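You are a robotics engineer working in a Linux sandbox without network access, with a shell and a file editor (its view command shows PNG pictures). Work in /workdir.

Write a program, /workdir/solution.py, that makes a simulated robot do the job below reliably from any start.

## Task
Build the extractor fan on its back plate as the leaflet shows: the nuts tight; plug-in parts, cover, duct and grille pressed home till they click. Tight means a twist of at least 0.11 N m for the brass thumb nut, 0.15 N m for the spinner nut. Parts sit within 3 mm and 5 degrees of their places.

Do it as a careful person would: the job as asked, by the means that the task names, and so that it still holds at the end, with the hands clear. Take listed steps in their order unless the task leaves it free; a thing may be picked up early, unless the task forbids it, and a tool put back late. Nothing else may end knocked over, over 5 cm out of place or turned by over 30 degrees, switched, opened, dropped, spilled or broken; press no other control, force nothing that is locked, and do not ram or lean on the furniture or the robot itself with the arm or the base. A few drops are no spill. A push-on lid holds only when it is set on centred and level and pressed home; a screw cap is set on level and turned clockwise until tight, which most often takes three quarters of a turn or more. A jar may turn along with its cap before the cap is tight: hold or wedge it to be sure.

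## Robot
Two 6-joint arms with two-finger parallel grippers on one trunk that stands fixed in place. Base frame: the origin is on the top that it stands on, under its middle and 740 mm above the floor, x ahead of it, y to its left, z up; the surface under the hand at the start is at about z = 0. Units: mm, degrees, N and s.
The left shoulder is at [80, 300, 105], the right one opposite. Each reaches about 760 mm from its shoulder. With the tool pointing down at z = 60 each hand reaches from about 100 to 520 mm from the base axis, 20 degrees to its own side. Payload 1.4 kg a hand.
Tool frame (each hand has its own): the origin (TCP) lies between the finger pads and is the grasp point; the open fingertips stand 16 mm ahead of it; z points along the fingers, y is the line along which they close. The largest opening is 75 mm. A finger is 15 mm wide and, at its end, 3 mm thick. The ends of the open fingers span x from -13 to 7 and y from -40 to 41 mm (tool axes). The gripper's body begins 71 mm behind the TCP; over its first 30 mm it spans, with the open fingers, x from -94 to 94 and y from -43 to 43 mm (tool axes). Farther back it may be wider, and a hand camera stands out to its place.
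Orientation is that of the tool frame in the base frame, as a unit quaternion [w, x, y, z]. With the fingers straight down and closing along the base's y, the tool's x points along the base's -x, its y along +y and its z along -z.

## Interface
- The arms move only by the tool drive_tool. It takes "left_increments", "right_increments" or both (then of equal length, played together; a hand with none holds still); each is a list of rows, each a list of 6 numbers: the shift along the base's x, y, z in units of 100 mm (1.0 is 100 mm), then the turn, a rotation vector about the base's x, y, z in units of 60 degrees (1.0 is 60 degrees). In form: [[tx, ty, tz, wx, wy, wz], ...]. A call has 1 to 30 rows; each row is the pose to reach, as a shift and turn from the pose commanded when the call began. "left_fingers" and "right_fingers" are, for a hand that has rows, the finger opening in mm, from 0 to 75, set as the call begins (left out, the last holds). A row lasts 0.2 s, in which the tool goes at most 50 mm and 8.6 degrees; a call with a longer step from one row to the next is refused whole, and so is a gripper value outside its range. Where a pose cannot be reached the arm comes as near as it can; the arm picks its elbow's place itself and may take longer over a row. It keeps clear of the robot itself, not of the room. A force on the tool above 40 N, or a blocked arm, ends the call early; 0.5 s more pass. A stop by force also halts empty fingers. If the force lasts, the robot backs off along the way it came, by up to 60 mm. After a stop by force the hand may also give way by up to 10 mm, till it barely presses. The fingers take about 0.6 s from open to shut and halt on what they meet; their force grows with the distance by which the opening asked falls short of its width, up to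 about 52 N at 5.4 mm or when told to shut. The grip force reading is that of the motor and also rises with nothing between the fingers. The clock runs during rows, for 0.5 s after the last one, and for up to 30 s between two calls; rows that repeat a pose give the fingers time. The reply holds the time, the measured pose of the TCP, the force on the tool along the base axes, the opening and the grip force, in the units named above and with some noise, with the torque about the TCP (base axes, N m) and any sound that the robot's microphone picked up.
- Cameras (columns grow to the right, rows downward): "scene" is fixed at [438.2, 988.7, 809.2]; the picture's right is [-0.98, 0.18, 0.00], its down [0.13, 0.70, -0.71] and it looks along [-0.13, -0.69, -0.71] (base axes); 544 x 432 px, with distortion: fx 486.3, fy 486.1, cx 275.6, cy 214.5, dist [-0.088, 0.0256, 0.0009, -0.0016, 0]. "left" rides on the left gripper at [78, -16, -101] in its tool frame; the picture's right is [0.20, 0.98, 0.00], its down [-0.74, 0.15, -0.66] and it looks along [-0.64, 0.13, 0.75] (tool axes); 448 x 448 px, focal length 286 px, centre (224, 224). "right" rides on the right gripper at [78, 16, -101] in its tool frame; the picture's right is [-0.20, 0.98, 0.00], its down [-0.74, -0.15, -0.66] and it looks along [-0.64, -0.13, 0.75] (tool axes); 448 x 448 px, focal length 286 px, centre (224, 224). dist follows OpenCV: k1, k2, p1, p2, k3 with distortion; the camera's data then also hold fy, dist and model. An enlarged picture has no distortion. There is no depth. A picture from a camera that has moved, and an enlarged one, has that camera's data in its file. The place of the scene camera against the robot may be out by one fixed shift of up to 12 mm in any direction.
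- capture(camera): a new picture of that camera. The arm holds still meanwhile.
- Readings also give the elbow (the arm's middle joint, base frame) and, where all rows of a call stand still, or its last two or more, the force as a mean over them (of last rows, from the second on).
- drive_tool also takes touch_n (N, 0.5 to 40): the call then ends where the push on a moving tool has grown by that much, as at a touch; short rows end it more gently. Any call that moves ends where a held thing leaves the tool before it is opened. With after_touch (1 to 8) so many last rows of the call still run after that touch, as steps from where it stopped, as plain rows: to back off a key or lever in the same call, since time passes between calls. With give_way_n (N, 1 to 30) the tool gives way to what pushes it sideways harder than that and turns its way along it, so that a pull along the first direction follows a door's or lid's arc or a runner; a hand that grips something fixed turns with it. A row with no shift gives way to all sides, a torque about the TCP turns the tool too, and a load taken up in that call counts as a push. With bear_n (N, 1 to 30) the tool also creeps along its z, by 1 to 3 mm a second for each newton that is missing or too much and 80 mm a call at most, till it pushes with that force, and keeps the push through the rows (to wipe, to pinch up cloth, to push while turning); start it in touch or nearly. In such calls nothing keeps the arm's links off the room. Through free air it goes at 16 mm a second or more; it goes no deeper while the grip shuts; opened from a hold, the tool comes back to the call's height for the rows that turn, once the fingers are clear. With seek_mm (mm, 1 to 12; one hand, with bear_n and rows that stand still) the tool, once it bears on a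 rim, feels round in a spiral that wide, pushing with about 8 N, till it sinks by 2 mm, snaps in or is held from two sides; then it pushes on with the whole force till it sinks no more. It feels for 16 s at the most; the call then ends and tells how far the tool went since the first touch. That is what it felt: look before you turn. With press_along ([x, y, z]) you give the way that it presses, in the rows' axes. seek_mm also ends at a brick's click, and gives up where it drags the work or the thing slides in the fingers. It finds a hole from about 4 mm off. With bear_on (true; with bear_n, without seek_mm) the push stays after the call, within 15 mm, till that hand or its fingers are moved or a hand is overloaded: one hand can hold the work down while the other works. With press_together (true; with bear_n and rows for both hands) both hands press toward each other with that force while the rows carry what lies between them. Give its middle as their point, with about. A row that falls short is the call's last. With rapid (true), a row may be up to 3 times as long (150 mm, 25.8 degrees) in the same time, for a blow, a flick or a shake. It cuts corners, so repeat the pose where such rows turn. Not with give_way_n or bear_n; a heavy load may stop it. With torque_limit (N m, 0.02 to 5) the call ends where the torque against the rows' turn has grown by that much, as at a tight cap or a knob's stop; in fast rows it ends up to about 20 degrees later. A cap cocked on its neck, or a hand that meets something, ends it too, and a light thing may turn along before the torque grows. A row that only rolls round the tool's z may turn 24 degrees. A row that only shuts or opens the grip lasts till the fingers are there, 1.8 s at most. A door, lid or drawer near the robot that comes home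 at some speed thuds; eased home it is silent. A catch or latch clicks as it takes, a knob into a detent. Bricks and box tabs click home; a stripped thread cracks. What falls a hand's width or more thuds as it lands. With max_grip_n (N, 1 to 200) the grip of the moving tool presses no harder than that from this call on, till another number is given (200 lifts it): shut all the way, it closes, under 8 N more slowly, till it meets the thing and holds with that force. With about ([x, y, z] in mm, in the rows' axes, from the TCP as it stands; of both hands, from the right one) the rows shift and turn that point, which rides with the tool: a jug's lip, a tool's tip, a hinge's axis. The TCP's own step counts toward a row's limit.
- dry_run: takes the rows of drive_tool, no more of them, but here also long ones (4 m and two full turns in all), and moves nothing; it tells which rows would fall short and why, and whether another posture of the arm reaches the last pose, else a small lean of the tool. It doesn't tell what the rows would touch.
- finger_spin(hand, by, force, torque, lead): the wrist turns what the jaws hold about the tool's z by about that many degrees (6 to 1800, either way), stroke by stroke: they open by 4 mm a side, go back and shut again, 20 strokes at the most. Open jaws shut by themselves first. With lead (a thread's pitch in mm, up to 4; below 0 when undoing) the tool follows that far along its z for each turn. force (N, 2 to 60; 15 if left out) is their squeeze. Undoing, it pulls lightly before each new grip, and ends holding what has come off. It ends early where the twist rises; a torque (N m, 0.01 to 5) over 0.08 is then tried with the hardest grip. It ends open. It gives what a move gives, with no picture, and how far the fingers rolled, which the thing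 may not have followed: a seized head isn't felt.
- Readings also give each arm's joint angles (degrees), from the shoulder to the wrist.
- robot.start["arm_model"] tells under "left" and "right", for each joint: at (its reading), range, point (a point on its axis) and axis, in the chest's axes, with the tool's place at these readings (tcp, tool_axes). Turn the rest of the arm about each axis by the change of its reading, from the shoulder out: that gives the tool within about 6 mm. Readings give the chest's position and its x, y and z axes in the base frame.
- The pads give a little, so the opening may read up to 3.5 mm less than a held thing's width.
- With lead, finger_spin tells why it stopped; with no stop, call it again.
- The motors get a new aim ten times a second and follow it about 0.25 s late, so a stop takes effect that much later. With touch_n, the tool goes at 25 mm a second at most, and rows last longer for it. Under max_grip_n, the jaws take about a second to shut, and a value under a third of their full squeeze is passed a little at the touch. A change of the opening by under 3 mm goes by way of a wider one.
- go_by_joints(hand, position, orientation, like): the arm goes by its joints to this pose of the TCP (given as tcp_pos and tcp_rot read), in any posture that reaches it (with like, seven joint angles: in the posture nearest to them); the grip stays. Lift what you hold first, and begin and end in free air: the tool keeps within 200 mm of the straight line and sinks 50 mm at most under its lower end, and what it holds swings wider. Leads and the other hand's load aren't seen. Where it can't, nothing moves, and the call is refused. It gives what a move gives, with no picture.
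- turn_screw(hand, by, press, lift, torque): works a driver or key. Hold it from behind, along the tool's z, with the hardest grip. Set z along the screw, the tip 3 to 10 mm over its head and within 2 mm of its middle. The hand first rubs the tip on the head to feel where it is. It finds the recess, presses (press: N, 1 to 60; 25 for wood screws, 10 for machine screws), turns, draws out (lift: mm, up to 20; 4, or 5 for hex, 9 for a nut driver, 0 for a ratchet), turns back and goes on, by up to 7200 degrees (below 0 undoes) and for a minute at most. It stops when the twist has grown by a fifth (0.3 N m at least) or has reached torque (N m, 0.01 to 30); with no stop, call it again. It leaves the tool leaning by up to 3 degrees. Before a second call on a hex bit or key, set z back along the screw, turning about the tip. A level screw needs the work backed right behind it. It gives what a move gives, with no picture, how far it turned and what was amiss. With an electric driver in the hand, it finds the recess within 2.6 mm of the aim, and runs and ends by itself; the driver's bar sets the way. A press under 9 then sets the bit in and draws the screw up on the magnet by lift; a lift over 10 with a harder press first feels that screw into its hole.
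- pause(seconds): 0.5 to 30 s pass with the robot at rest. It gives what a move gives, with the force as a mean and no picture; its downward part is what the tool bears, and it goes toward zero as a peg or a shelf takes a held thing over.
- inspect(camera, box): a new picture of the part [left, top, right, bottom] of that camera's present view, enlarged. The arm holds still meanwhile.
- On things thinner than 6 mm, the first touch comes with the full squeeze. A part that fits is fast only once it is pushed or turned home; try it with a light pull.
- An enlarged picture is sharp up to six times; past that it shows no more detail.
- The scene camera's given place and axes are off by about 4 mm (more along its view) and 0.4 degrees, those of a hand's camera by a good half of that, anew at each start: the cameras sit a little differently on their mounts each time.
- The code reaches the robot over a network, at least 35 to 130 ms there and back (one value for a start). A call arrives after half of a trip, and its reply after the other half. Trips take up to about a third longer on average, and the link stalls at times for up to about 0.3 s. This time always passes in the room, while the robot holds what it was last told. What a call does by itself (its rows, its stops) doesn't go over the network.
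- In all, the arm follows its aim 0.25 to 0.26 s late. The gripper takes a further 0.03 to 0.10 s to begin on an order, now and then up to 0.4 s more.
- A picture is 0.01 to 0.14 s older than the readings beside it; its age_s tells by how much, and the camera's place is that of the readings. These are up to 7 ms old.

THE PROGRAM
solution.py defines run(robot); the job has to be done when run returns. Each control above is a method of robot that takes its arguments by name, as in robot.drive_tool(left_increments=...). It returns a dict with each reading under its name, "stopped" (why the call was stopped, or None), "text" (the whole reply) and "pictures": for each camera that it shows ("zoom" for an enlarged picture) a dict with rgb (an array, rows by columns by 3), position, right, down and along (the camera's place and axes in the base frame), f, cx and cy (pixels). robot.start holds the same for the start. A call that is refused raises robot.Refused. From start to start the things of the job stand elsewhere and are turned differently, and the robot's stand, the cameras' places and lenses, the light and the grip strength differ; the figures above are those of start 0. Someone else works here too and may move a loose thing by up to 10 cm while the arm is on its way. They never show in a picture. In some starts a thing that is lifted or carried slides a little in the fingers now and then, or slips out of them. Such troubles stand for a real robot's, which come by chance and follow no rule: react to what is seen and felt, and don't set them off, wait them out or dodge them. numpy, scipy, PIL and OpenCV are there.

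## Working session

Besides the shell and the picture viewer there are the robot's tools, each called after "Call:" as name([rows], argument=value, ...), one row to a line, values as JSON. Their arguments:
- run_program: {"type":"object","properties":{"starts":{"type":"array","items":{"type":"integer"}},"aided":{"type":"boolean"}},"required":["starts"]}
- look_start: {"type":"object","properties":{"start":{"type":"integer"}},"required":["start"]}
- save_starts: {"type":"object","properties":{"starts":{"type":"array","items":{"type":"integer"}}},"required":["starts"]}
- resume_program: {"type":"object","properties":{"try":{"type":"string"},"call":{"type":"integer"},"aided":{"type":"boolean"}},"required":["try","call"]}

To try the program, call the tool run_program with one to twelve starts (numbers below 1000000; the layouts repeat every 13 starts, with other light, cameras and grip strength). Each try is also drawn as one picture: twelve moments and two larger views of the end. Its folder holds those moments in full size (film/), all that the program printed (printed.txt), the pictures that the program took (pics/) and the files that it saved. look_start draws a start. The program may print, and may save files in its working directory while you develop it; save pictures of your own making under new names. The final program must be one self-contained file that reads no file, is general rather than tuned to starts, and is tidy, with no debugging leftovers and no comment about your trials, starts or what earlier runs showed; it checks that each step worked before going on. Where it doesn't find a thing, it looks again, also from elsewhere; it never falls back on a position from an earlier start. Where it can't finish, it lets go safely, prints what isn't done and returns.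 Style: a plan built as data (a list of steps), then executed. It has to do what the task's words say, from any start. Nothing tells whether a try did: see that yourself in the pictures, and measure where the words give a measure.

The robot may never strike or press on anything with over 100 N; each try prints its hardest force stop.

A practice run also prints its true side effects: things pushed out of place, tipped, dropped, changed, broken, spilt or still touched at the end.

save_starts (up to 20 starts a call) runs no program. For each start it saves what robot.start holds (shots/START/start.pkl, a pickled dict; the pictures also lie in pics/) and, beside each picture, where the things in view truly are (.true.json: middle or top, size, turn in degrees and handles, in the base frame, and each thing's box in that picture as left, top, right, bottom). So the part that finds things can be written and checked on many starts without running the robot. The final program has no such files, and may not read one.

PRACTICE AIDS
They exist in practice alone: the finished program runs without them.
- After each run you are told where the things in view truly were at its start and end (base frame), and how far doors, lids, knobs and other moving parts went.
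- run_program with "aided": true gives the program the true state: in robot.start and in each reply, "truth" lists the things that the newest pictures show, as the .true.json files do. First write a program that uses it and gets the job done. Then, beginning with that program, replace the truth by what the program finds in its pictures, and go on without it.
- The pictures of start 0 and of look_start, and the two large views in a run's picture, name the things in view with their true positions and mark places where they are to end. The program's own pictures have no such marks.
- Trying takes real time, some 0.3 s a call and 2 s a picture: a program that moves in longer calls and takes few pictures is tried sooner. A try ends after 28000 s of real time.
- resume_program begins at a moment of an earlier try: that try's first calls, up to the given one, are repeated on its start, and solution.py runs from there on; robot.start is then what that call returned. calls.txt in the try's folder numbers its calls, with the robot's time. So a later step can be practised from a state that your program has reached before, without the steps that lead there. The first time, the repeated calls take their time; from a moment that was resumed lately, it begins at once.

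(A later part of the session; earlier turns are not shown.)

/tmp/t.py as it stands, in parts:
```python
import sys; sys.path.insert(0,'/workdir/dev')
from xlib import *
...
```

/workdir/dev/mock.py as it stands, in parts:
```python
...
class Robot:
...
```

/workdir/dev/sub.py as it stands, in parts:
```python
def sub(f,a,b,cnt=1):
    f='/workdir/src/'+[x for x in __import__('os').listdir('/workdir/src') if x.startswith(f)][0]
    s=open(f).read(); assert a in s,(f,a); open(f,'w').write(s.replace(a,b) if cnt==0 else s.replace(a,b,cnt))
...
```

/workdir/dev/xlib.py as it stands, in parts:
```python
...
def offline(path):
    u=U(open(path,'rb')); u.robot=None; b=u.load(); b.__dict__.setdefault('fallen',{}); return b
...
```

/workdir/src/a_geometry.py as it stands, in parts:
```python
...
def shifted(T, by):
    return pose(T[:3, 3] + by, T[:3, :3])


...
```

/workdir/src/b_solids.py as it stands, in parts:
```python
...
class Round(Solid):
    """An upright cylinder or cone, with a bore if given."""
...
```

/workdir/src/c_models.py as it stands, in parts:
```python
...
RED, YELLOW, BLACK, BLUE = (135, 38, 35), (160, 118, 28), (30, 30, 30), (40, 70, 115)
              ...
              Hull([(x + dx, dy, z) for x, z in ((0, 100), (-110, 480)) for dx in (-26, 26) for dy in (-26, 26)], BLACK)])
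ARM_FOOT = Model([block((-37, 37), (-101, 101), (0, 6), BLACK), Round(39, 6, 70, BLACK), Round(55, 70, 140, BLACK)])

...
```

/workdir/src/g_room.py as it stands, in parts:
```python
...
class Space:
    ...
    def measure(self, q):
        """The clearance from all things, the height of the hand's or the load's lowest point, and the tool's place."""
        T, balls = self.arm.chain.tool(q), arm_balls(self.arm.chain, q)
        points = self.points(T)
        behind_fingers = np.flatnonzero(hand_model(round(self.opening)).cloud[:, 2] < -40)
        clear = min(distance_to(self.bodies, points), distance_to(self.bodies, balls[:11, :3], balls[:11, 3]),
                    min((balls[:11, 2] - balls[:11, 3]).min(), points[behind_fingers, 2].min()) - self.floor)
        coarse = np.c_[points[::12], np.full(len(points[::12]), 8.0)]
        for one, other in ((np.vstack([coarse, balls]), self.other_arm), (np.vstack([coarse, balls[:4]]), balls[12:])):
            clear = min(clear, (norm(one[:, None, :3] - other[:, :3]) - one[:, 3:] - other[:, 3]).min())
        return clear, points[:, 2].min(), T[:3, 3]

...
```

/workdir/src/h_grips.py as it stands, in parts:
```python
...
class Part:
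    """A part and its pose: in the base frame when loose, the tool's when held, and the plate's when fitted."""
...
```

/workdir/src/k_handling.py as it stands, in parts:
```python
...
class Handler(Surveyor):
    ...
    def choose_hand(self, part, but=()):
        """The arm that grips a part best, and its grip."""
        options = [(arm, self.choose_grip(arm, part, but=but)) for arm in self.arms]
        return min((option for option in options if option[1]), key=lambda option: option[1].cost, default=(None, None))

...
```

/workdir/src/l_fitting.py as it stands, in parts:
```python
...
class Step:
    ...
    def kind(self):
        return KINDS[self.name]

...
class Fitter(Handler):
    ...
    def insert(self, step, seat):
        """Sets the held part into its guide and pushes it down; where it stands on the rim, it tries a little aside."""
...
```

```bash
cd /workdir && cat > /tmp/e.py <<'EOF'
import sys; sys.path.insert(0,'/workdir/dev')
from sub import *
sub('c_','Round(55, 70, 140, BLACK)','Round(50, 70, 140, BLACK)')
sub('g_','''        for one, other in ((np.vstack([coarse, balls]), self.other_arm), (np.vstack([coarse, balls[:4]]), balls[12:])):
''','''        upper_arm = balls[12:] - (0, 0, 0, 5)
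        for one, other in ((np.vstack([coarse, balls]), self.other_arm), (np.vstack([coarse, balls[:4]]), upper_arm)):
''')
EOF
python /tmp/e.py; cat > /tmp/t2.py <<'EOF'
import sys; sys.path.insert(0,'/workdir/dev')
from xlib import *
import mock
b=offline('/workdir/runs/051_start70/skip02.state'); b.robot=mock.Robot(0)
for a in b.arms: a.robot=b.robot
p=[p for p in b.loose if p.kind.name=='grommet'][0]
for dx in (4,0,-4,-8):
    for dy in (0,-11,-30,25):
        p2=Part(p.kind,shifted(p.T,np.array([dx,dy,0.])),0.8); b.loose.remove(p); b.loose.append(p2)
        arm,g=b.choose_hand(p2); print((dx,dy,g and g.tilt),end=' '); b.loose.remove(p2); b.loose.append(p)
EOF
timeout 300 python /tmp/t2.py; timeout 100 python /tmp/t.py | sed -n 2,4p; cat src/a_geometry.py src/b_solids.py src/c_models.py
```

```text
(4, 0, 31) (4, -11, 31) (4, -30, 31) (4, 25, 31) (0, 0, 31) (0, -11, 31) (0, -30, 31) (0, 25, 31) (-4, 0, None) (-4, -11, None) (-4, -30, None) (-4, 25, None) (-8, 0, None) (-8, -11, None) (-8, -30, None) (-8, 25, None) ((np.float64(4.4), 0, 'hand1', np.float64(5.5), 'self'), 31, 77, np.True_, array([-56.,  -1., 147.,  65.,  79.,  17.]))
((np.float64(-0.1), 0, 'self', np.float64(5.3), 'hand1'), 31, 65, np.True_, array([-47.,   1., 145.,  66.,  80.,  14.]))
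((np.float64(-2.0), 0, 'ball0_1', np.float64(2.1), 'self'), 24, 65, np.True_, array([-45.,  -8., 148.,  65.,  81.,  17.]))
"""Builds the extractor fan on its back plate, in the order of the leaflet.

Everything is found with the hand cameras, by fitting solid models to the edges in their pictures.
The back plate serves as the gauge that shows where the hands truly are.
Lengths are in mm, joint angles in degrees; a pose is a 4 x 4 matrix.
"""
from collections import deque
from contextlib import suppress
from dataclasses import dataclass, replace
from functools import cached_property, lru_cache
from heapq import heappop, heappush
from itertools import islice, product

import cv2
import numpy as np
from scipy.spatial import ConvexHull
from scipy.spatial.transform import Rotation

# ---------------------------------------------------------------------------------------------- geometry

X, Y, Z = np.eye(3)
DOWN = np.diag([-1.0, 1.0, -1.0])


def norm(v):
    return np.linalg.norm(v, axis=-1)


def unit(v):
    return v / np.maximum(norm(v), 1e-12)[..., None]


def turn(degrees):
    """The rotation matrix of a rotation vector given in degrees."""
    return cv2.Rodrigues(np.radians(np.asarray(degrees, float)))[0]


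def turn_of(R):
    """The rotation vector, in degrees, of a rotation matrix or a pose."""
    return np.degrees(Rotation.from_matrix(R[..., :3, :3]).as_rotvec())


def pose(p=(0, 0, 0), R=None):
    T = np.eye(4)
    T[:3, 3] = p
    if R is not None:
        T[:3, :3] = R
    return T


def standing(x, y, yaw=0.0, z=0.0):
    return pose((x, y, z), turn(Z * yaw))


def inverse(T):
    return np.linalg.inv(T)


def carry(T, points):
    return np.asarray(points, float) @ T[:3, :3].T + T[:3, 3]


def twist(step):
    """The pose of a shift and a rotation vector."""
    return pose(step[:3], turn(step[3:]))


def twist_of(T):
    return np.r_[T[:3, 3], turn_of(T)]


def shifted(T, by):
    return pose(T[:3, 3] + by, T[:3, :3])


def gap(A, B):
    """The shift and the turn, in base axes, that lead from pose A to pose B."""
    return np.r_[B[:3, 3] - A[:3, 3], turn_of(B[:3, :3] @ A[:3, :3].T)]


def between(A, B, share):
    step = gap(A, B) * share
    return pose(A[:3, 3] + step[:3], turn(step[3:]) @ A[:3, :3])


def yaw_of(T):
    return np.degrees(np.arctan2(T[1, 0] - T[0, 1], T[0, 0] + T[1, 1]))


def levelled(R, up):
    """The rotation nearest to R that makes a vector point up."""
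    return Rotation.align_vectors([Z], [R @ up])[0].as_matrix() @ R


def wrap(angle, period=360.0):
    return (angle + period / 2) % period - period / 2


def heading(degrees):
    a = np.radians(degrees)
    return np.stack([np.cos(a), np.sin(a), np.zeros_like(a)], -1)


# ---------------------------------------------------------------------------------------------- solids

def tone(rgb):
    """Colours on a log scale, where light, exposure and colour cast drop out of differences."""
    return np.log(np.asarray(rgb, np.float32) + 8.0)


class Solid:
    """A piece of a model: `edges` holds points on its edges, their directions and the two faces' normals."""

    def __init__(self, colour, side, bevel, edges, corners, traced):
        self.tones = np.array([tone(colour), tone(np.multiply(colour, 0.72) if side is None else side)])
        self.bevel, self.edges, self.corners, self.traced = bevel, edges, corners, traced

    def outline(self, eye):
        return self.edges


class Hull(Solid):
    """The convex hull of some points."""

    def __init__(self, points, colour, side=None, bevel=0.0, step=2.5, traced=True):
        points = np.asarray(points, float)
        hull = ConvexHull(points)
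        _, first = np.unique(hull.equations.round(6) + 0.0, axis=0, return_index=True)
        self.planes = hull.equations[first]
        found = {}
        for i, triangle in enumerate(hull.simplices):
            for k, j in enumerate(hull.neighbors[i]):
                normals = hull.equations[[i, j], :3]
                if normals[0] @ normals[1] < 0.999:
                    found[tuple(sorted(np.delete(triangle, k)))] = normals
        rows = []
        for (i, j), normals in sorted(found.items()):
            a, b = points[i], points[j]
            n = int((norm(b - a) - 2 * bevel) / step + 0.37)
            rows += [[a + (b - a) * (k + 1) / (n + 1), unit(b - a), *normals] for k in range(n)]
        super().__init__(colour, side, bevel, np.array(rows).reshape(-1, 4, 3), points, traced)

    def hit(self, eye, rays):
        """How far along each ray the solid begins, and the upward part of its normal there."""
        slope = rays @ self.planes[:, :3].T
        t = -(self.planes[:, :3] @ eye + self.planes[:, 3]) / np.where(abs(slope) < 1e-9, 1e-9, slope)
        entries = np.where(slope <= -1e-9, t, -np.inf)
        face = entries.argmax(1)
        near, far = entries.max(1), np.where(slope > -1e-9, t, np.inf).min(1)
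        return np.where((near < far) & (near > 0), near, np.inf), self.planes[face, :3]

    def distance(self, points):
        return (points @ self.planes[:, :3].T + self.planes[:, 3]).max(-1)


class Round(Solid):
    """An upright cylinder or cone, with a bore if given."""

    def __init__(self, radius, z0, z1, colour, side=None, at=(0, 0), top_radius=None, bore=0.0, bevel=0.0,
                 step=1.5, traced=True):
        self.at, self.z0, self.z1, self.bore, self.step = np.array([*at, 0.0]), z0, z1, bore, step
        self.radius = radius
        self.flare = 0.0 if top_radius is None else (top_radius - radius) / (z1 - z0)
        out = heading(np.linspace(0, 360, int(np.clip(6.3 * radius / step, 16, 90)), endpoint=False))
        wall = unit(out - self.flare * Z)
        rims = [(self.radius_at(z0), z0, -Z, wall), (self.radius_at(z1), z1, Z, wall)]
        if bore:
            rims += [(bore, z0, -Z, -out), (bore, z1, Z, -out)]
        edges = np.concatenate([np.stack([self.at + r * out + z * Z, np.cross(Z, out), 0 * out + face, other], 1)
                                for r, z, face, other in rims])
        super().__init__(colour, side, bevel, edges, edges[::2, 0], traced)

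    def radius_at(self, z):
        return self.radius + self.flare * (z - self.z0)

    def outline(self, eye):
        """The rims, and the two lines along which the wall turns away from the eye."""
        to_eye = eye - self.at
        share = self.radius_at(eye[2]) / max(norm(to_eye[:2]), 1e-6)
        count = int((self.z1 - self.z0 - 2 * self.bevel) / self.step)
        if abs(share) >= 1 or count < 1:
            return self.edges
        z = np.linspace(self.z0, self.z1, count + 2)[1:-1, None]
        rows = [self.edges]
        for sign in (-1, 1):
            out = heading(np.degrees(np.arctan2(to_eye[1], to_eye[0]) + sign * np.arccos(share)))
            wall, along = unit(out - self.flare * Z), unit(Z + self.flare * out)
            lean = 0.02 * np.cross(wall, along)
            rows.append(np.stack(np.broadcast_arrays(self.at + self.radius_at(z) * out + z * Z, along,
                                                     wall + lean, wall - lean), 1))
        return np.concatenate(rows)

    def hit(self, eye, rays):
        o = eye - self.at
        dz = np.where(abs(rays[:, 2]) < 1e-9, 1e-9, rays[:, 2])
        ends = np.sort(np.array([self.z0 - o[2], self.z1 - o[2]])[:, None] / dz, 0)

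        def inside(radius, flare):
            a = rays[:, 0] ** 2 + rays[:, 1] ** 2 - (flare * dz) ** 2
            a = np.where(abs(a) < 1e-12, 1e-12, a)
            b = rays[:, :2] @ o[:2] - radius * flare * dz
            square = b * b - a * (o[:2] @ o[:2] - radius ** 2)
            root = np.sqrt(np.maximum(square, 0)) / abs(a)
            low, high = -b / a - root, -b / a + root
            widening = flare * dz > 0
            return (np.where(a > 0, np.where(square > 0, low, np.inf), np.where(widening, high, -np.inf)),
                    np.where(a > 0, high, np.where(widening, np.inf, low)))

        low, high = inside(self.radius_at(o[2]), self.flare)
        near, far = np.maximum(low, ends[0]), np.minimum(high, ends[1])
        normal = np.where((ends[0] >= low)[:, None], -np.sign(dz)[:, None] * Z, unit(X - self.flare * Z))
        if self.bore:
            low, high = inside(self.bore, 0.0)
            hollow = (low < near) & (near < high)
            near, normal = np.where(hollow, high, near), np.where(hollow[:, None], X, normal)
        return np.where((near < far) & (near > 0), near, np.inf), normal

    def distance(self, points):
        r, z = norm(points[..., :2] - self.at[:2]), points[..., 2]
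        outside = np.maximum((r - self.radius_at(z)) / np.hypot(1, self.flare), self.bore - r if self.bore else -r - 99)
        return np.maximum(outside, np.maximum(self.z0 - z, z - self.z1))


def block(xs, ys, zs, colour, place=np.eye(4), **options):
    return Hull(carry(place, [(x, y, z) for x in xs for y in ys for z in zs]), colour, **options)


class Model:
    """Some solids. The first few, as many as `fine` tells, are sampled closely; `shine` is as in vivid().

    The solids of the `veil` close the gaps through which an unsure body lets nothing be seen clearly.
    """

    def __init__(self, solids, fine=0, shine=0.6, veil=()):
        self.solids, self.fine, self.shine, self.veil = solids, fine, shine, list(veil)
        self.corners = np.concatenate([s.corners for s in solids])
        self.low, self.high = self.corners.min(0), self.corners.max(0)
        self.middle = (self.low + self.high) / 2
        self.reach = norm(self.corners - self.middle).max()

    def distance(self, points):
        return np.min([s.distance(points) for s in self.solids], 0)

    @cached_property
    def cloud(self):
        """Points all over the surface."""
        spacing = np.clip(self.reach / 7, 3, 10)
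        grid = np.stack(np.meshgrid(*[np.linspace(a + 0.01, b - 0.01, int((b - a) / spacing) + 2)
                                      for a, b in zip(self.low, self.high)]), -1).reshape(-1, 3)
        depth = -self.distance(grid)
        points = np.concatenate([s.corners for s in self.solids] + [s.edges[:, 0] for s in self.solids]
                                + [grid[(depth > 0) & (depth < spacing / 2)]])
        sparse = points[np.unique(np.round(points / spacing * 1.5), axis=0, return_index=True)[1]]
        return np.concatenate([sparse] + [s.edges[::2, 0] for s in self.solids[:self.fine]])


@dataclass(eq=False)
class Body:
    """A model at a pose. An unsure one only hides things: the edges next to it are not used."""
    model: Model
    T: np.ndarray
    unsure: bool = False

    def moved(self, by):
        return Body(self.model, by @ self.T, self.unsure)

    @property
    def middle(self):
        return carry(self.T, self.model.middle)


def cast(bodies, eye, rays):
    """For each ray the distance, the tone and the number of the first solid that it meets (-1: the table)."""
    depth = np.where(rays[:, 2] < -1e-6, -eye[2] / np.minimum(rays[:, 2], -1e-6), 1e5) + 0.5
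    tones = np.tile(tone(TABLE), (len(rays), 1))
    which = np.full(len(rays), -1)
    first = 0
    for body in bodies:
        solids, to_middle = body.model.solids + body.unsure * body.model.veil, body.middle - eye
        near = np.flatnonzero(to_middle @ to_middle - (rays @ to_middle) ** 2 < (body.model.reach + 1) ** 2)
        if len(near):
            R = body.T[:3, :3]
            own_eye, own_rays = (eye - body.T[:3, 3]) @ R, rays[near] @ R
            for k, solid in enumerate(solids):
                t, normal = solid.hit(own_eye, own_rays)
                met = t < depth[near]
                at = near[met]
                depth[at], which[at] = t[met], first + k
                tones[at] = np.nan if body.unsure else solid.tones[(abs(normal[met, 2]) < 0.5).astype(int)]
        first += len(solids)
    return depth, tones, which


# ---------------------------------------------------------------------------------------------- models

TABLE, WHITE, WOOD, VENT = (58, 82, 68), (170, 168, 158), (135, 95, 55), (98, 98, 96)
RED, YELLOW, BLACK, BLUE = (135, 38, 35), (160, 118, 28), (30, 30, 30), (40, 70, 115)
BRASS, OLIVE, COPPER = (150, 115, 45), (66, 64, 24), (75, 42, 18)
STEEL, IRON, GREY = (92, 92, 90), (58, 58, 56), (115, 115, 112)

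# The plate's frame lies on the table under the middle of the duct ring, with x toward the sockets.
DECK = 18.0
STUD_ANGLES = (90.0, 210.0, 330.0)
STUDS = 44 * heading(np.array(STUD_ANGLES))
STUD_TOP, RING_TOP, SOCKET_TOP, SOCKET_X = DECK + 25, DECK + 6, DECK + 6.3, 96.0


def plate_model():
    solids = [block((-92, 142), (-88, 88), (0, 12), WOOD, bevel=2, step=5),
              block((-73, 123), (-73, 73), (12, DECK), WHITE, bevel=2, step=5),
              Round(58.9, DECK, RING_TOP - 0.3, WHITE, bore=55.1, bevel=0.4),
              Round(12.3, DECK, SOCKET_TOP - 0.3, YELLOW, at=(SOCKET_X, 40), bore=9.45, bevel=0.3, step=2)]
    for k, half in zip(range(-2, 3), (16.0, 44.35, 53.0, 44.35, 16.0)):
        solids.append(block((-half, half), 21.04 * k + np.array([-9.3, 9.3]), (DECK - 1, DECK + 0.1), VENT,
                            side=VENT, step=3))
    solids += [Round(3, DECK, STUD_TOP, STEEL, at=stud[:2], bevel=1.5) for stud in STUDS]
    for sign in (-1, 1):
        for y, a, b, colour in ((0, 14.5, 8.5, RED), (-40, 10.5, 9.5, BLACK)):
            for xs, ys in (((sign * a, sign * (a + 2.75)), (-b - 2.75, b + 2.75)),
                           ((-a, a), (sign * b, sign * (b + 2.75)))):
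                solids.append(block(xs, ys, (DECK, SOCKET_TOP), colour, standing(SOCKET_X, y), bevel=0.5, step=2))
        solids.append(block((SOCKET_X - 18.5, SOCKET_X + 18.5), (sign * 56.5, sign * 59.5), (DECK, DECK + 4.6), WHITE,
                            bevel=0.5))
        solids += [block((x - 10, x + 10), (sign * 69, sign * 85.2), (12, DECK + 1.8), STEEL, bevel=0.8) for x in (-58, 55)]
    return Model(solids)


def motor_model():
    solids = [Round(21, 0, 15.2, STEEL, (60, 66, 60), bevel=0.7), Round(21.1, 15.2, 25.6, COPPER, COPPER),
              Round(21, 25.6, 31, IRON, (80, 80, 76), bevel=0.8), Round(8.8, 31, 35.5, IRON, IRON, bevel=0.5),
              Round(3.9, 35.5, 78, IRON, (80, 84, 78), bevel=1.2)]
    for angle, stud in zip(STUD_ANGLES, STUDS):
        solids += [Round(8.8, 8.6, 11, STEEL, at=stud[:2], bore=3.9, bevel=0.3, step=1),
                   block((15, 39), (-7.1, 7.1), (8.6, 11), STEEL, standing(0, 0, angle), bevel=0.5)]
    return Model(solids)


def impeller_model():
    blades = [block((15, 53), (-12.8, 12.8), (-0.9, 0.9), BLUE, standing(0, 0, angle, 9.4) @ pose(R=turn(32 * X)),
                    side=BLUE, bevel=0.5) for angle in range(0, 360, 60)]
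    return Model([Round(19.3, 0, 30, BLUE, bore=4.1, bevel=1)] + blades)


def grille_model():
    rings = [Round(25 + 8.54 * k, 7.8, 10.3, WHITE, bore=22.1 + 8.54 * k, step=4) for k in range(4)]
    return Model([Round(58.5, 0, 7.8, WHITE, bore=54.65, bevel=0.3), Round(62.5, 7.8, 10.3, WHITE, bore=54.65, bevel=0.3),
                  Round(17.3, 7.8, 24, WHITE, bevel=1)] + rings, veil=[Round(58, 7.8, 10.3, WHITE)])


MODELS = {
    "grommet": Model([Round(8, 0, 10, BLACK, (20, 20, 20), bevel=0.6, step=1)]),
    "motor": motor_model(),
    "thumb nut": Model([Round(6.7, 0, 8, BRASS, OLIVE, bevel=0.7, step=1),
                        Round(8.55, 8, 22, BRASS, OLIVE, bore=3.2, bevel=0.5, step=1)]),
    "damp sensor": Model([block((-10, 10), (-9, 9), (0, 26), BLACK, bevel=1.6, step=1.3)]),
    "timer": Model([block((-14, 14), (-8, 8), (0, 30), RED, bevel=1.6, step=1.3)]),
    "capacitor": Model([Round(9, 0, 32, YELLOW, bevel=1.4, step=1), Round(7.45, 31, 32.1, VENT, VENT, step=1)]),
    "cover": Model([block((-22, 22), (-63, 63), (0, 42), WHITE, bevel=2.3)]),
    "impeller": impeller_model(),
    "spinner nut": Model([Round(12.6, 0, 14, VENT, (86, 88, 86), top_radius=13.05, bevel=1.4, step=1),
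                          Round(13.3, 14, 20, VENT, VENT, top_radius=8.2, bevel=0.5, step=1),
                          Round(4.9, -0.1, 1, BLACK, step=1)], shine=0.92),
    "duct": Model([Round(62.5, 0, 92, WHITE, bore=59.35, bevel=0.5)]),
    "grille": grille_model(),
}
PLATE = plate_model()
LEAFLET = Model([Hull([(x, y + back, z) for x in (-210, 210) for y, z in ((-96.5, 0), (55, 265)) for back in (0, 4)],
                      WHITE, WHITE, step=6), block((-210, 210), (-94, 96.5), (0, 3), WHITE, step=6)])
WALL = Model([block((-1200, 1200), (105, 900), (0, 900), WHITE, step=99)])  # in the frame of the leaflet
MAST = Model([Round(48, 0, 40, GREY), Round(36, 40, 110, BLACK),
              Hull([(x + dx, dy, z) for x, z in ((0, 100), (-110, 480)) for dx in (-26, 26) for dy in (-26, 26)], BLACK)])
ARM_FOOT = Model([block((-37, 37), (-101, 101), (0, 6), BLACK), Round(39, 6, 70, BLACK), Round(50, 70, 140, BLACK)])

# Sections through a finger, in the tool's frame: z, the x of its back, and its thickness.
FINGER = ((16, -5.5, 2.0), (0, -19.5, 4.8), (-12, -28, 7), (-48, -54, 22))
TIP = FINGER[0][0]


def finger_solids(opening):
    return [Hull([(x, sign * (opening / 2 + y), z) for z, back, thick in pair
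                  for x in (back, 7) for y in (0, thick)], BLACK, BLACK, bevel=0.5, step=1.5)
            for pair in zip(FINGER, FINGER[1:]) for sign in (-1, 1)]


@lru_cache(None)
def hand_model(opening):
    wide = opening / 2 + 25
    return Model(finger_solids(opening)
                 + [block((-60, 7), (sign * opening / 2, sign * wide), (-62, -48), BLACK, traced=False) for sign in (-1, 1)]
                 + [block((-94, -5), (-max(wide, 43), max(wide, 43)), (-101, -52), BLACK, traced=False)], fine=4)
```

```bash
cd /workdir && cat src/d_vision.py src/f_gauge.py src/h_grips.py
```

```text
# ---------------------------------------------------------------------------------------------- vision

# Hues as the logs of red and of blue over green, less those of the table.
HUES = {"table": (0.0, 0.0), "grey": (0.31, 0.13), "red": (1.2, 0.12), "yellow": (0.5, -0.85), "wood": (0.64, -0.3),
        "blue": (-0.15, 0.58)}
POOR = 0.35  # A model that matches a picture less well than this is not where the thing is.


class View:
    """A picture without distortion, and the pose of its camera as the robot reads it."""

    def __init__(self, picture):
        self.rgb = np.ascontiguousarray(picture["rgb"])
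        self.size = np.array(self.rgb.shape[1::-1])
        self.f, self.centre = picture["f"], np.array([picture["cx"], picture["cy"]]) - 0.5
        axes = np.array([picture["right"], picture["down"], picture["along"]], float).T
        self.read = pose(picture["position"], Rotation.from_matrix(axes).as_matrix())
        gain = max(1.0, 50 / max(float(np.percentile(self.rgb[..., 1], 75)), 1.0))
        self.smooth = cv2.GaussianBlur(gain * self.rgb.astype(np.float32), (0, 0), 0.7 * gain ** 0.25)

    def project(self, points):
        """Pixels of points in the camera's frame."""
        return points[..., :2] / np.maximum(points[..., 2:], 1.0) * self.f + self.centre

    def rays(self, pixels):
        flat = (np.asarray(pixels, float) - self.centre) / self.f
        return unit(np.concatenate([flat, np.ones_like(flat[..., :1])], -1))

    def holds(self, pixels, margin=0):
        return ((pixels >= margin) & (pixels <= self.size - 1 - margin)).all(-1)

    def sample(self, pixels, image=None):
        at = pixels.astype(np.float32).reshape(len(pixels), -1, 2)
        image = self.smooth if image is None else image
        values = cv2.remap(image, at[..., 0], at[..., 1], cv2.INTER_LINEAR, borderMode=cv2.BORDER_REPLICATE)
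        return values.reshape(pixels.shape[:-1] + image.shape[2:])

    @cached_property
    def hues(self):
        """A mask for each hue, and one for black; the green table shows the colour cast and the light."""
        tones = tone(self.smooth)
        chroma = tones[..., ::2] - tones[..., 1:2]
        green = (chroma[..., 0] < -0.18) & (chroma[..., 1] < 0.05) & (chroma[..., 1] > -0.5) & (tones[..., 1] > 3.7)
        table = np.median(chroma[green], 0) if green.mean() > 0.02 else tone(TABLE)[::2] - tone(TABLE)[1]
        nearest = np.argmin([norm(chroma - table - hue) for hue in HUES.values()], 0)
        bare = (nearest == 0).astype(np.float32) + 1e-4
        light = cv2.blur(tones[..., 1] * bare, (91, 91)) / cv2.blur(bare, (91, 91))
        black = (tones[..., 1] < light - 0.5) & (nearest < 2)
        return {"black": black} | {name: (nearest == k) & ~black for k, name in enumerate(HUES)}

    def spot(self, camera, pixels, z):
        """Where the rays through some pixels meet the level z."""
        rays = self.rays(pixels) @ camera[:3, :3].T
        return camera[:3, 3] + rays * ((z - camera[2, 3]) / np.minimum(rays[..., 2], -0.01))[..., None]


def patches(mask, least):
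    """The pixels of each connected patch of a mask that has at least so many."""
    count, labels, stats, _ = cv2.connectedComponentsWithStats(mask.astype(np.uint8))
    return [np.argwhere(labels == k)[:, ::-1] for k in range(1, count) if stats[k, cv2.CC_STAT_AREA] >= least]


def vivid(difference, shine):
    """A difference of tones without the share of its brightness that shadows and shine may change."""
    return difference - shine * difference.mean(-1, keepdims=True)


@dataclass
class Edges:
    """Edge points that a view should show: their places, directions across them, and contrasts."""
    view: View
    points: np.ndarray
    across: np.ndarray
    contrast: np.ndarray
    weight: np.ndarray
    shine: float

    def pixels(self, camera):
        to_camera = inverse(camera)
        at = self.view.project(carry(to_camera, self.points))
        return at, unit(self.view.project(carry(to_camera, self.points + 0.1 * self.across)) - at)


def edge_points(body, eye):
    """Points on the outline and the creases of a body seen from eye, and the ways across them."""
    own_eye = carry(inverse(body.T), eye)
    parts = [(k, s.outline(own_eye)) for k, s in enumerate(body.model.solids) if s.traced]
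    owner = np.concatenate([np.full(len(e), k) for k, e in parts])
    point, along, one, other = np.concatenate([e for _, e in parts]).transpose(1, 0, 2)
    bevel = np.array([s.bevel for s in body.model.solids])[owner, None]
    sight = unit(point - own_eye)
    faces = ((one * sight).sum(1) < 0).astype(int) + ((other * sight).sum(1) < 0)
    across = unit(np.cross(along, sight))
    across *= np.where((across * (one + other)).sum(1) < 0, -1, 1)[:, None]
    core = point - bevel * (one + other) / (1 + (one * other).sum(1))[:, None]
    point = core + bevel * np.where((faces == 2)[:, None], unit(one + other), across)
    faces[abs((along * sight).sum(1)) > 0.97] = 0
    return carry(body.T, point), across @ body.T[:3, :3].T, faces, owner, bevel[:, 0]


def expected_edges(view, camera, body, others):
    """The edges of a body that are in plain sight from the camera's pose."""
    eye = camera[:3, 3]
    point, across, faces, owner, bevel = edge_points(body, eye)
    local = carry(inverse(camera), point)
    shown = (faces > 0) & (local[:, 2] > 20) & view.holds(view.project(local), 4)
    point, across, faces, owner, bevel = (a[shown] for a in (point, across, faces, owner, bevel))
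    distance = norm(point - eye)
    aside = np.maximum(1.5 * distance / view.f, 0.3) + 0.45 * bevel
    rays = unit(np.concatenate([point + s * aside[:, None] * across for s in (-1, 1)]) - eye)
    depth, tones, which = (a.reshape(2, len(point), *a.shape[1:]) for a in cast([body] + others, eye, rays))
    contrast = np.nan_to_num(vivid(tones[1] - tones[0], body.model.shine))
    slack = 4 * aside + 1
    plain = ((which[0] == owner) & (depth > distance - slack).all(0) & (norm(contrast) > 0.12)
             & ((faces == 1) | (depth[1] < distance + slack)))
    weight = np.minimum(norm(contrast) / 0.4, 1) * np.where(faces == 2, 1 / (1.5 + 2 * bevel), 1)
    return Edges(view, point[plain], across[plain], unit(contrast[plain]), weight[plain], body.model.shine)


def edge_strength(change, contrast):
    """How much a change of tone looks like the contrast that is expected."""
    along = (change * contrast).sum(-1)
    return np.maximum(along, 0) * (along / np.maximum(norm(change), 1e-6)) ** 2


def trace(edges, camera, span):
    """Looks across each edge point, span pixels each way. Gives the pixels found and their clearness."""
    at, normal = edges.pixels(camera)
    steps = np.arange(-int(span) - 3, int(span) + 4)
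    line = at[:, None] + steps[:, None] * normal[:, None]
    sideways = normal[:, None, ::-1] * (1.2, -1.2)
    colours = sum(edges.view.sample(line + k * sideways) for k in (-1, 0, 1)) / 3
    tones = tone(colours)
    strength = edge_strength(vivid(tones[:, 2:] - tones[:, :-2], edges.shine), edges.contrast[:, None])
    peak = (strength[:, 1:-1] >= strength[:, :-2]) & (strength[:, 1:-1] >= strength[:, 2:])
    merit = peak * np.sqrt(strength[:, 1:-1]) * np.exp(-0.7 * (steps[2:-2] / span) ** 2)
    best, row = merit[:, 1:-1].argmax(1) + 2, np.arange(len(at))
    slope = colours[:, 2:] - colours[:, :-2]
    rise = np.maximum((slope * unit(slope[row, best])[:, None]).sum(-1), 0) ** 2
    around = np.arange(-2, 3)
    rise = rise[row[:, None], best[:, None] + around]
    offset = steps[1:-1][best] + rise @ around / np.maximum(rise.sum(1), 1e-12)
    clear = np.clip((strength[row, best] - 0.02) / 0.06, 0, 1) * (merit[row, best - 1] > 0)
    return at + offset[:, None] * normal, normal, clear


def best_shift(edges, camera, span):
    """The shift of the picture, up to span pixels, at which the edges match best, and how well."""
    at, normal = edges.pixels(camera)
    pick = np.linspace(0, len(at) - 1, min(len(at), 160)).astype(int)
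    step = max(1.0, span / 16)
    grid = np.arange(-span, span + 0.1, step)
    shifts = np.stack(np.meshgrid(grid, grid), -1).reshape(-1, 2)
    tones = tone(cv2.GaussianBlur(edges.view.smooth, (0, 0), 0.5 * step))
    spots, reach = at[pick, None] + shifts, (step + 0.5) * normal[pick, None]
    change = vivid(edges.view.sample(spots + reach, tones) - edges.view.sample(spots - reach, tones), edges.shine)
    strength = np.minimum(edge_strength(change, edges.contrast[pick, None]), 0.2) / 0.2
    merit = edges.weight[pick] @ strength / edges.weight[pick].sum() * (1 - 0.1 * (norm(shifts) / span) ** 2)
    return shifts[merit.argmax()], merit.max()


def slid_across(view, camera, body, others, point, span):
    """The move of a body across the line of sight to a point, by up to span mm, at which its edges match best."""
    edges, distance = expected_edges(view, camera, body, others), norm(point - camera[:3, 3])
    if len(edges.points) < 12:
        return np.eye(4)
    pixel = view.project(carry(inverse(camera), point)) + best_shift(edges, camera, span * view.f / distance)[0]
    return pose(carry(camera, view.rays(pixel) * distance) - point)


@dataclass
class Fit:
    move: np.ndarray
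    match: float
    count: int
    spread: np.ndarray

    def merit(self, caution):
        """The match, less what chance may have added to it with so few edge points."""
        return self.match - caution / np.sqrt(self.count + 1)


def fit(views, camera, bodies, others, frame, prior, spans, start=np.zeros(6)):
    """Finds the move of some bodies that lays their edges on those in the views.

    The move is sought, from `start` on, as a twist of `frame` whose parts have the standard deviations `prior`;
    spans are the widths of the search (mm), round by round.
    """
    state, prior = start, np.asarray(prior, float)
    result = Fit(np.eye(4), 0.0, 0, prior)
    for span in spans:
        move = frame @ twist(state) @ inverse(frame)
        moved, found = [body.moved(move) for body in bodies], []
        for view, body in product(views, moved):
            edges = expected_edges(view, camera, body, [other for other in moved if other is not body] + others)
            if len(edges.points):
                scale = view.f / np.median(norm(edges.points - camera[:3, 3]))
                reach = np.clip(span * scale, 2.5, 40)
                own = carry(inverse(move @ frame), edges.points)
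                found.append((view, own, *trace(edges, camera, reach), edges.weight, reach, max(0.5, 0.12 * scale)))
        count = sum(len(f[1]) for f in found)
        if count < 12:
            return result
        weight, clear = (np.concatenate([f[k] for f in found]) for k in (5, 4))
        reach, noise = (np.concatenate([np.full(len(f[1]), f[k]) for f in found]) for k in (6, 7))

        def misses(s):
            T = inverse(camera) @ frame @ twist(s)
            return np.concatenate([((view.project(carry(T, own)) - seen) * normal).sum(1)
                                   for view, own, seen, normal, *_ in found])

        for shrink in (1.0, 0.6, 0.35, 0.25):
            miss = misses(state)
            J = np.stack([(misses(state + 0.01 * d) - miss) / 0.01 for d in np.eye(6)], 1)
            width = np.maximum(reach * shrink, 1.5 * noise)
            trust = weight * clear / (1 + (miss / width) ** 2) ** 2 / (4 * noise ** 2)
            H = J.T @ (J * trust[:, None]) + np.diag(prior ** -2)
            state = state - np.linalg.solve(H, J.T @ (trust * miss) + state / prior ** 2)
        match = weight @ (clear * (abs(misses(state)) < 2.5 * noise)) / weight.sum()
        result = Fit(frame @ twist(state) @ inverse(frame), match, count, np.sqrt(np.diag(np.linalg.inv(H))))
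    return result


# ---------------------------------------------------------------------------------------------- calibration

@dataclass
class Sighting:
    """A camera's pose in the plate's frame, as fitted to a picture taken at the joint readings q."""
    arm: Arm
    q: np.ndarray
    camera: np.ndarray
    spread: np.ndarray
    match: float


def hand_body(camera, mount, opening):
    return Body(hand_model(round(opening)), camera @ inverse(mount), unsure=True)


def plate_guesses(view, camera):
    """Poses of the plate that pairs of red and yellow patches suggest."""
    def middles(hue):
        outlines = [view.spot(camera, p, SOCKET_TOP - 2)[:, :2] for p in patches(view.hues[hue], 15)]
        return [np.array(cv2.minAreaRect(o.astype(np.float32))[0]) for o in outlines]

    guesses = []
    for red in middles("red"):
        for yellow in middles("yellow"):
            if 30 < norm(yellow - red) < 52:
                yaw = np.degrees(np.arctan2(*(yellow - red)[::-1])) - 90
                guesses.append(standing(*red, yaw) @ standing(-SOCKET_X, 0))
    return guesses


def acquire_plate(view, camera, mount, opening, expected=None):
    """The camera's pose in the plate's frame, found from a rough pose. Gives None if the plate is not seen."""
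    plate, tries = Body(PLATE, np.eye(4)), []
    for guess in plate_guesses(view, camera) + ([] if expected is None else [expected]):
        for yaw in (0, -4, 4, -8, 8):
            rough = standing(SOCKET_X, 0, yaw) @ standing(-SOCKET_X, 0) @ inverse(guess) @ camera
            edges = expected_edges(view, rough, plate, [hand_body(rough, mount, opening)])
            if len(edges.points) > 150:
                shift, merit = best_shift(edges, rough, 12)
                tries.append((merit, rough @ pose(R=turn(np.degrees([shift[1], -shift[0], 0]) / view.f))))
    for _, rough in sorted(tries, key=lambda t: -t[0])[:3]:
        result = fit([view], rough, [plate], [hand_body(rough, mount, opening)], np.eye(4), [20, 20, 20, 4, 4, 4],
                     [10, 7, 5, 3, 2, 1])
        if result.match > 0.7 and result.count > 150:
            return inverse(result.move) @ rough, result
    return None


class Gauge:
    """Finds the flaws of both arms, and the pose of the plate, from all sightings of the plate."""

    NOISE = np.array([0.4, 0.4, 0.25, 0.05, 0.05, 0.07])

    def __init__(self, arms):
        self.arms, self.sightings, self.plate = arms, [], None

    def misses(self, state):
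        """By how many standard deviations a state is off: from what is usual for the arms, and from the sightings."""
        to_plate = inverse(standing(*state[:3]))
        chains = {arm: Chain(arm.name, flaws) for arm, flaws in zip(self.arms, state[3:].reshape(len(self.arms), -1))}
        misses = [(chain.flaws - FLAW_MEAN) / FLAW_SPREAD for chain in chains.values()]
        misses += [(chain.tool(arm.home)[:3, 3] - arm.ideal.tool(arm.home)[:3, 3]) / 3 for arm, chain in chains.items()]
        misses += [twist_of(to_plate @ chains[s.arm].camera(s.q) @ inverse(s.camera)) / np.hypot(s.spread, self.NOISE)
                   for s in self.sightings]
        return np.concatenate(misses)

    def solve(self):
        """Makes the misses least; large ones of the sightings count for less."""
        if self.plate is None:
            first = self.sightings[0]
            self.plate = first.arm.chain.camera(first.q) @ inverse(first.camera)
        state = np.concatenate([self.plate[:2, 3], [yaw_of(self.plate)]] + [arm.chain.flaws for arm in self.arms])
        seen = slice(-6 * len(self.sightings), None)
        for rounds in (1, 6, 6):
            miss = self.misses(state)
            J = np.stack([(self.misses(state + 1e-3 * d) - miss) / 1e-3 for d in np.eye(len(state))], 1)
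            trust = np.ones(len(miss))
            for _ in range(rounds):
                step = -np.linalg.solve(J.T @ (J * trust[:, None]), J.T @ (trust * miss))
                trust[seen] = 1 / (1 + ((miss + J @ step)[seen] / 4) ** 2)
            state = state + step
        self.plate = standing(*state[:3])
        for arm, flaws in zip(self.arms, state[3:].reshape(len(self.arms), -1)):
            arm.chain = Chain(arm.name, flaws)


# ---------------------------------------------------------------------------------------------- grips

@dataclass
class Hold:
    """A place to grip a part: where the fingertips' middle goes, the way they close and the width.

    Fingers that come askew by some degrees turn the part by so much as they shut. A curved wall settles in the
    middle of the pads, which lies some mm `aside` of their tips. A hold that costs over 10 serves only to carry.
    """
    at: tuple
    closing: np.ndarray
    width: float
    cost: float = 0.0
    skew: float = 0.0
    aside: float = 0.0


def all_round(height, width):
    return [Hold((0, 0, height), heading(azimuth), width) for azimuth in range(0, 360, 12)]


def across_box(height, along_x, along_y):
    """Holds on opposite faces of a box; those that come askew are for where the arm cannot reach otherwise."""
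    return [Hold((0, 0, height + 5 * bool(skew)), heading(azimuth), along_y if azimuth % 180 else along_x, abs(skew), skew)
            for azimuth in range(0, 360, 90) for skew in (0, -15, 15, -30, 30) if azimuth % 180 or abs(skew) < 30]


@dataclass(eq=False)
class Kind:
    """A kind of part, with its weight in N. It looks the same after a turn by `period` degrees (0: any turn).

    `falls` are the turns by which it may come to rest when it falls. A reversible part has the same shape upside down.
    """
    name: str
    count: int
    weight: float
    period: float
    hues: tuple
    holds: list
    falls: tuple = ()
    reversible: bool = False

    @property
    def model(self):
        return MODELS[self.name]

    @cached_property
    def centre(self):
        """The point on the part's axis around which most of it lies."""
        return self.model.cloud.mean(0).round() * Z

    def resting(self, R, at):
        """The pose of such a part on the table, turned by R and with its centre over a point."""
        return pose((*(at[:2] - R[:2] @ self.centre), -(self.model.corners @ R[2]).min()), R)

    def settled(self, T, up):
        """The pose on the table that is nearest to T and has some way up."""
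        return self.resting(levelled(T[:3, :3], up), carry(T, self.centre))

    def turns(self, R, least):
        """The turns about the vertical, at least so many, that cover all the ways a part turned by R can look."""
        period = self.period if abs(R[2, 2]) > 0.5 else 180 if self.reversible else 360
        count = max(least, int(period * self.model.reach / 500)) if period else 1
        return [turn(Z * yaw) @ R for yaw in sorted(wrap(np.arange(count) / count, 1) * period, key=abs)]

    def facing(self, T, way):
        """Of a pose and one that looks the same upside down, that in which the part's top points more or less some way."""
        return T @ pose(2 * self.centre, turn(180 * X)) if self.reversible and T[:3, 2] @ way < -0.5 else T

    @cached_property
    def bulk(self):
        """The side of a square that is about as large as the part looks."""
        grid = np.mgrid[-120:120:1.0, -120:120:1.0].reshape(2, -1).T
        eye = 3000 * unit(np.array([1.0, 0.5, 1.6]))
        rays = unit(grid @ np.linalg.svd(eye[None])[2][1:] - eye)
        return np.sqrt((cast([Body(self.model, np.eye(4))], eye, rays)[2] >= 0).sum())


ON_SIDE, ON_END, ON_HEAD = 90 * X, 90 * Y, 180 * X
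KINDS = {kind.name: kind for kind in (
    Kind("grommet", 3, 0.0, 0, ("black", "grey"), all_round(2.5, 16), (ON_SIDE,), True),
    Kind("motor", 1, 1.5, 120, ("black", "grey", "wood"), all_round(18, 42), (112 * X,)),
    Kind("thumb nut", 3, 0.2, 0, ("yellow", "wood"), all_round(13, 17), (ON_SIDE, ON_HEAD)),
    Kind("damp sensor", 1, 0.1, 180, ("black", "grey"), across_box(12, 20, 18), (ON_SIDE, ON_END), True),
    Kind("timer", 1, 0.1, 180, ("red",), across_box(14, 28, 16), (ON_SIDE, ON_END), True),
    Kind("capacitor", 1, 0.1, 0, ("yellow", "wood"), all_round(15, 18), (ON_SIDE, ON_HEAD)),
    Kind("cover", 1, 0.5, 180, ("grey",),
         [Hold((0, y, 33 if skew else 20), heading(azimuth), 44, abs(y) / 3 + abs(skew), skew)
          for y, azimuth, skew in product(range(-48, 49, 12), (0, 180), (0, -12, 12, -24, 24))]),
    Kind("impeller", 1, 0.4, 60, ("blue",), all_round(19.5, 38.5)),
    Kind("spinner nut", 1, 0.1, 0, ("grey",), all_round(3, 26), (ON_SIDE, ON_HEAD)),
    Kind("duct", 1, 1.2, 0, ("grey",), [Hold(61 * heading(azimuth) + 64 * Z, heading(azimuth + flip), 3, aside=-5)
                                        for azimuth in range(0, 360, 12) for flip in (0, 180)], (ON_SIDE,)),
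    Kind("grille", 1, 0.5, 0, ("grey",), all_round(12.5, 34.5)))}


@dataclass(eq=False)
class Part:
    """A part and its pose: in the base frame when loose, the tool's when held, and the plate's when fitted."""
    kind: Kind
    T: np.ndarray
    merit: float = 0.0

    def body(self, frame=np.eye(4), unsure=False):
        return Body(self.kind.model, frame @ self.T, unsure)

    @property
    def centre(self):
        return carry(self.T, self.kind.centre)

    @property
    def up(self):
        """The way up, in the part's own frame."""
        return self.T[2, :3]

    @property
    def upright(self):
        return self.up[2] > 0.5


def backed(T, by):
    return T @ pose((0, 0, -by))


@dataclass(eq=False)
class Grip:
    """The tool's pose in a part's frame, and how far back along the fingers its approach begins.

    The part is put down again with the vector `lands` of its frame pointing up, and comes to rest with `ends` so.
    """
    kind: Kind
    T: np.ndarray
    tilt: float
    width: float
    back: float
    cost: float
    askew: np.ndarray
    lands: np.ndarray
    ends: np.ndarray

    @property
    def only_to_carry(self):
        return self.cost - abs(self.tilt) > 10

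    @property
    def opening(self):
        return round(np.clip(self.width + 16 + abs(yaw_of(self.askew)), 32, 75))

    def on(self, T, back=0.0):
        """The pose of the open hand at a part that stands at T, or so far back along the fingers."""
        return backed(T @ self.askew @ self.T, back)

    @cached_property
    def fits(self):
        """Whether the open hand is clear of the part itself."""
        hand, T = hand_model(self.opening), self.on(np.eye(4))
        return min(self.kind.model.distance(carry(T, hand.cloud)).min(),
                   hand.distance(carry(inverse(T), self.kind.model.cloud)).min()) > 1.2


TILTS = (0, 8, -8, 15, -15, 24, -24, 31, -31, 38, -38, 44, -44, 50, -50, -56, -62)
LOW_TILTS = (-44, 31)  # Beyond these the hand's body meets the table when the fingertips are near it.


def tilted_grips(kind, hold, up):
    """The grips at a hold on a part in whose frame `up` points up. A grip is tilted about the line along which it closes."""
    closing, at, fallen = hold.closing, np.array(hold.at, float), up[2] < 0.5
    if fallen:
        at[2] = max(at[2], kind.centre[2])
    for tilt in TILTS if abs(closing @ up) < 0.01 and not (fallen and hold.skew) else ():
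        R = np.c_[np.cross(closing, up), closing, up] @ turn(Y * tilt) @ DOWN
        tcp = at - R @ (hold.aside, 0, TIP - 4)
        tcp += up * (at @ up - 5 * fallen - min((tcp + R @ (x, 0, TIP)) @ up for x in (FINGER[0][1], 7)))
        back = min(((kind.model.corners - at) @ up).max() + 15, 38) / -(R[:, 2] @ up)
        askew = pose(at, turn(Z * hold.skew)) @ inverse(pose(at))
        yield Grip(kind, pose(tcp, R), tilt, hold.width, back, abs(tilt) + hold.cost + 100 * fallen, askew, up, up)


def righted(grip):
    """Versions of a grip that tip a fallen part far enough to rock onto its foot or, from its head, onto its side."""
    closing, up = grip.T[:3, 1], grip.lands
    for angle in (-90, 90) if up[2] < -0.5 else [np.degrees(np.arctan2(np.cross(Z, up) @ closing, up[2]))]:
        by = np.clip(grip.tilt + angle, *LOW_TILTS) - grip.tilt
        if by * np.sign(angle) >= np.ptp(LOW_TILTS):
            yield replace(grip, cost=grip.cost - 80, lands=up @ turn(closing * by), ends=up @ turn(closing * angle))


@lru_cache(None)
def grips_of(kind, up=(0, 0, 1)):
    """The grips of a kind of part, the best first."""
    up = unit(np.array(up, float))
    grips = [grip for hold in kind.holds for grip in tilted_grips(kind, hold, up)]
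    if up[2] < 0.5:
        grips += [version for grip in grips for version in righted(grip)]
        lengthwise = [Hold(kind.centre, way, kind.model.high[2], 20) for way in (Z, -Z) if kind.model.high[2] < 40]
        grips += [grip for hold in lengthwise for grip in tilted_grips(kind, hold, up)]
    return sorted(grips, key=lambda grip: grip.cost)
```

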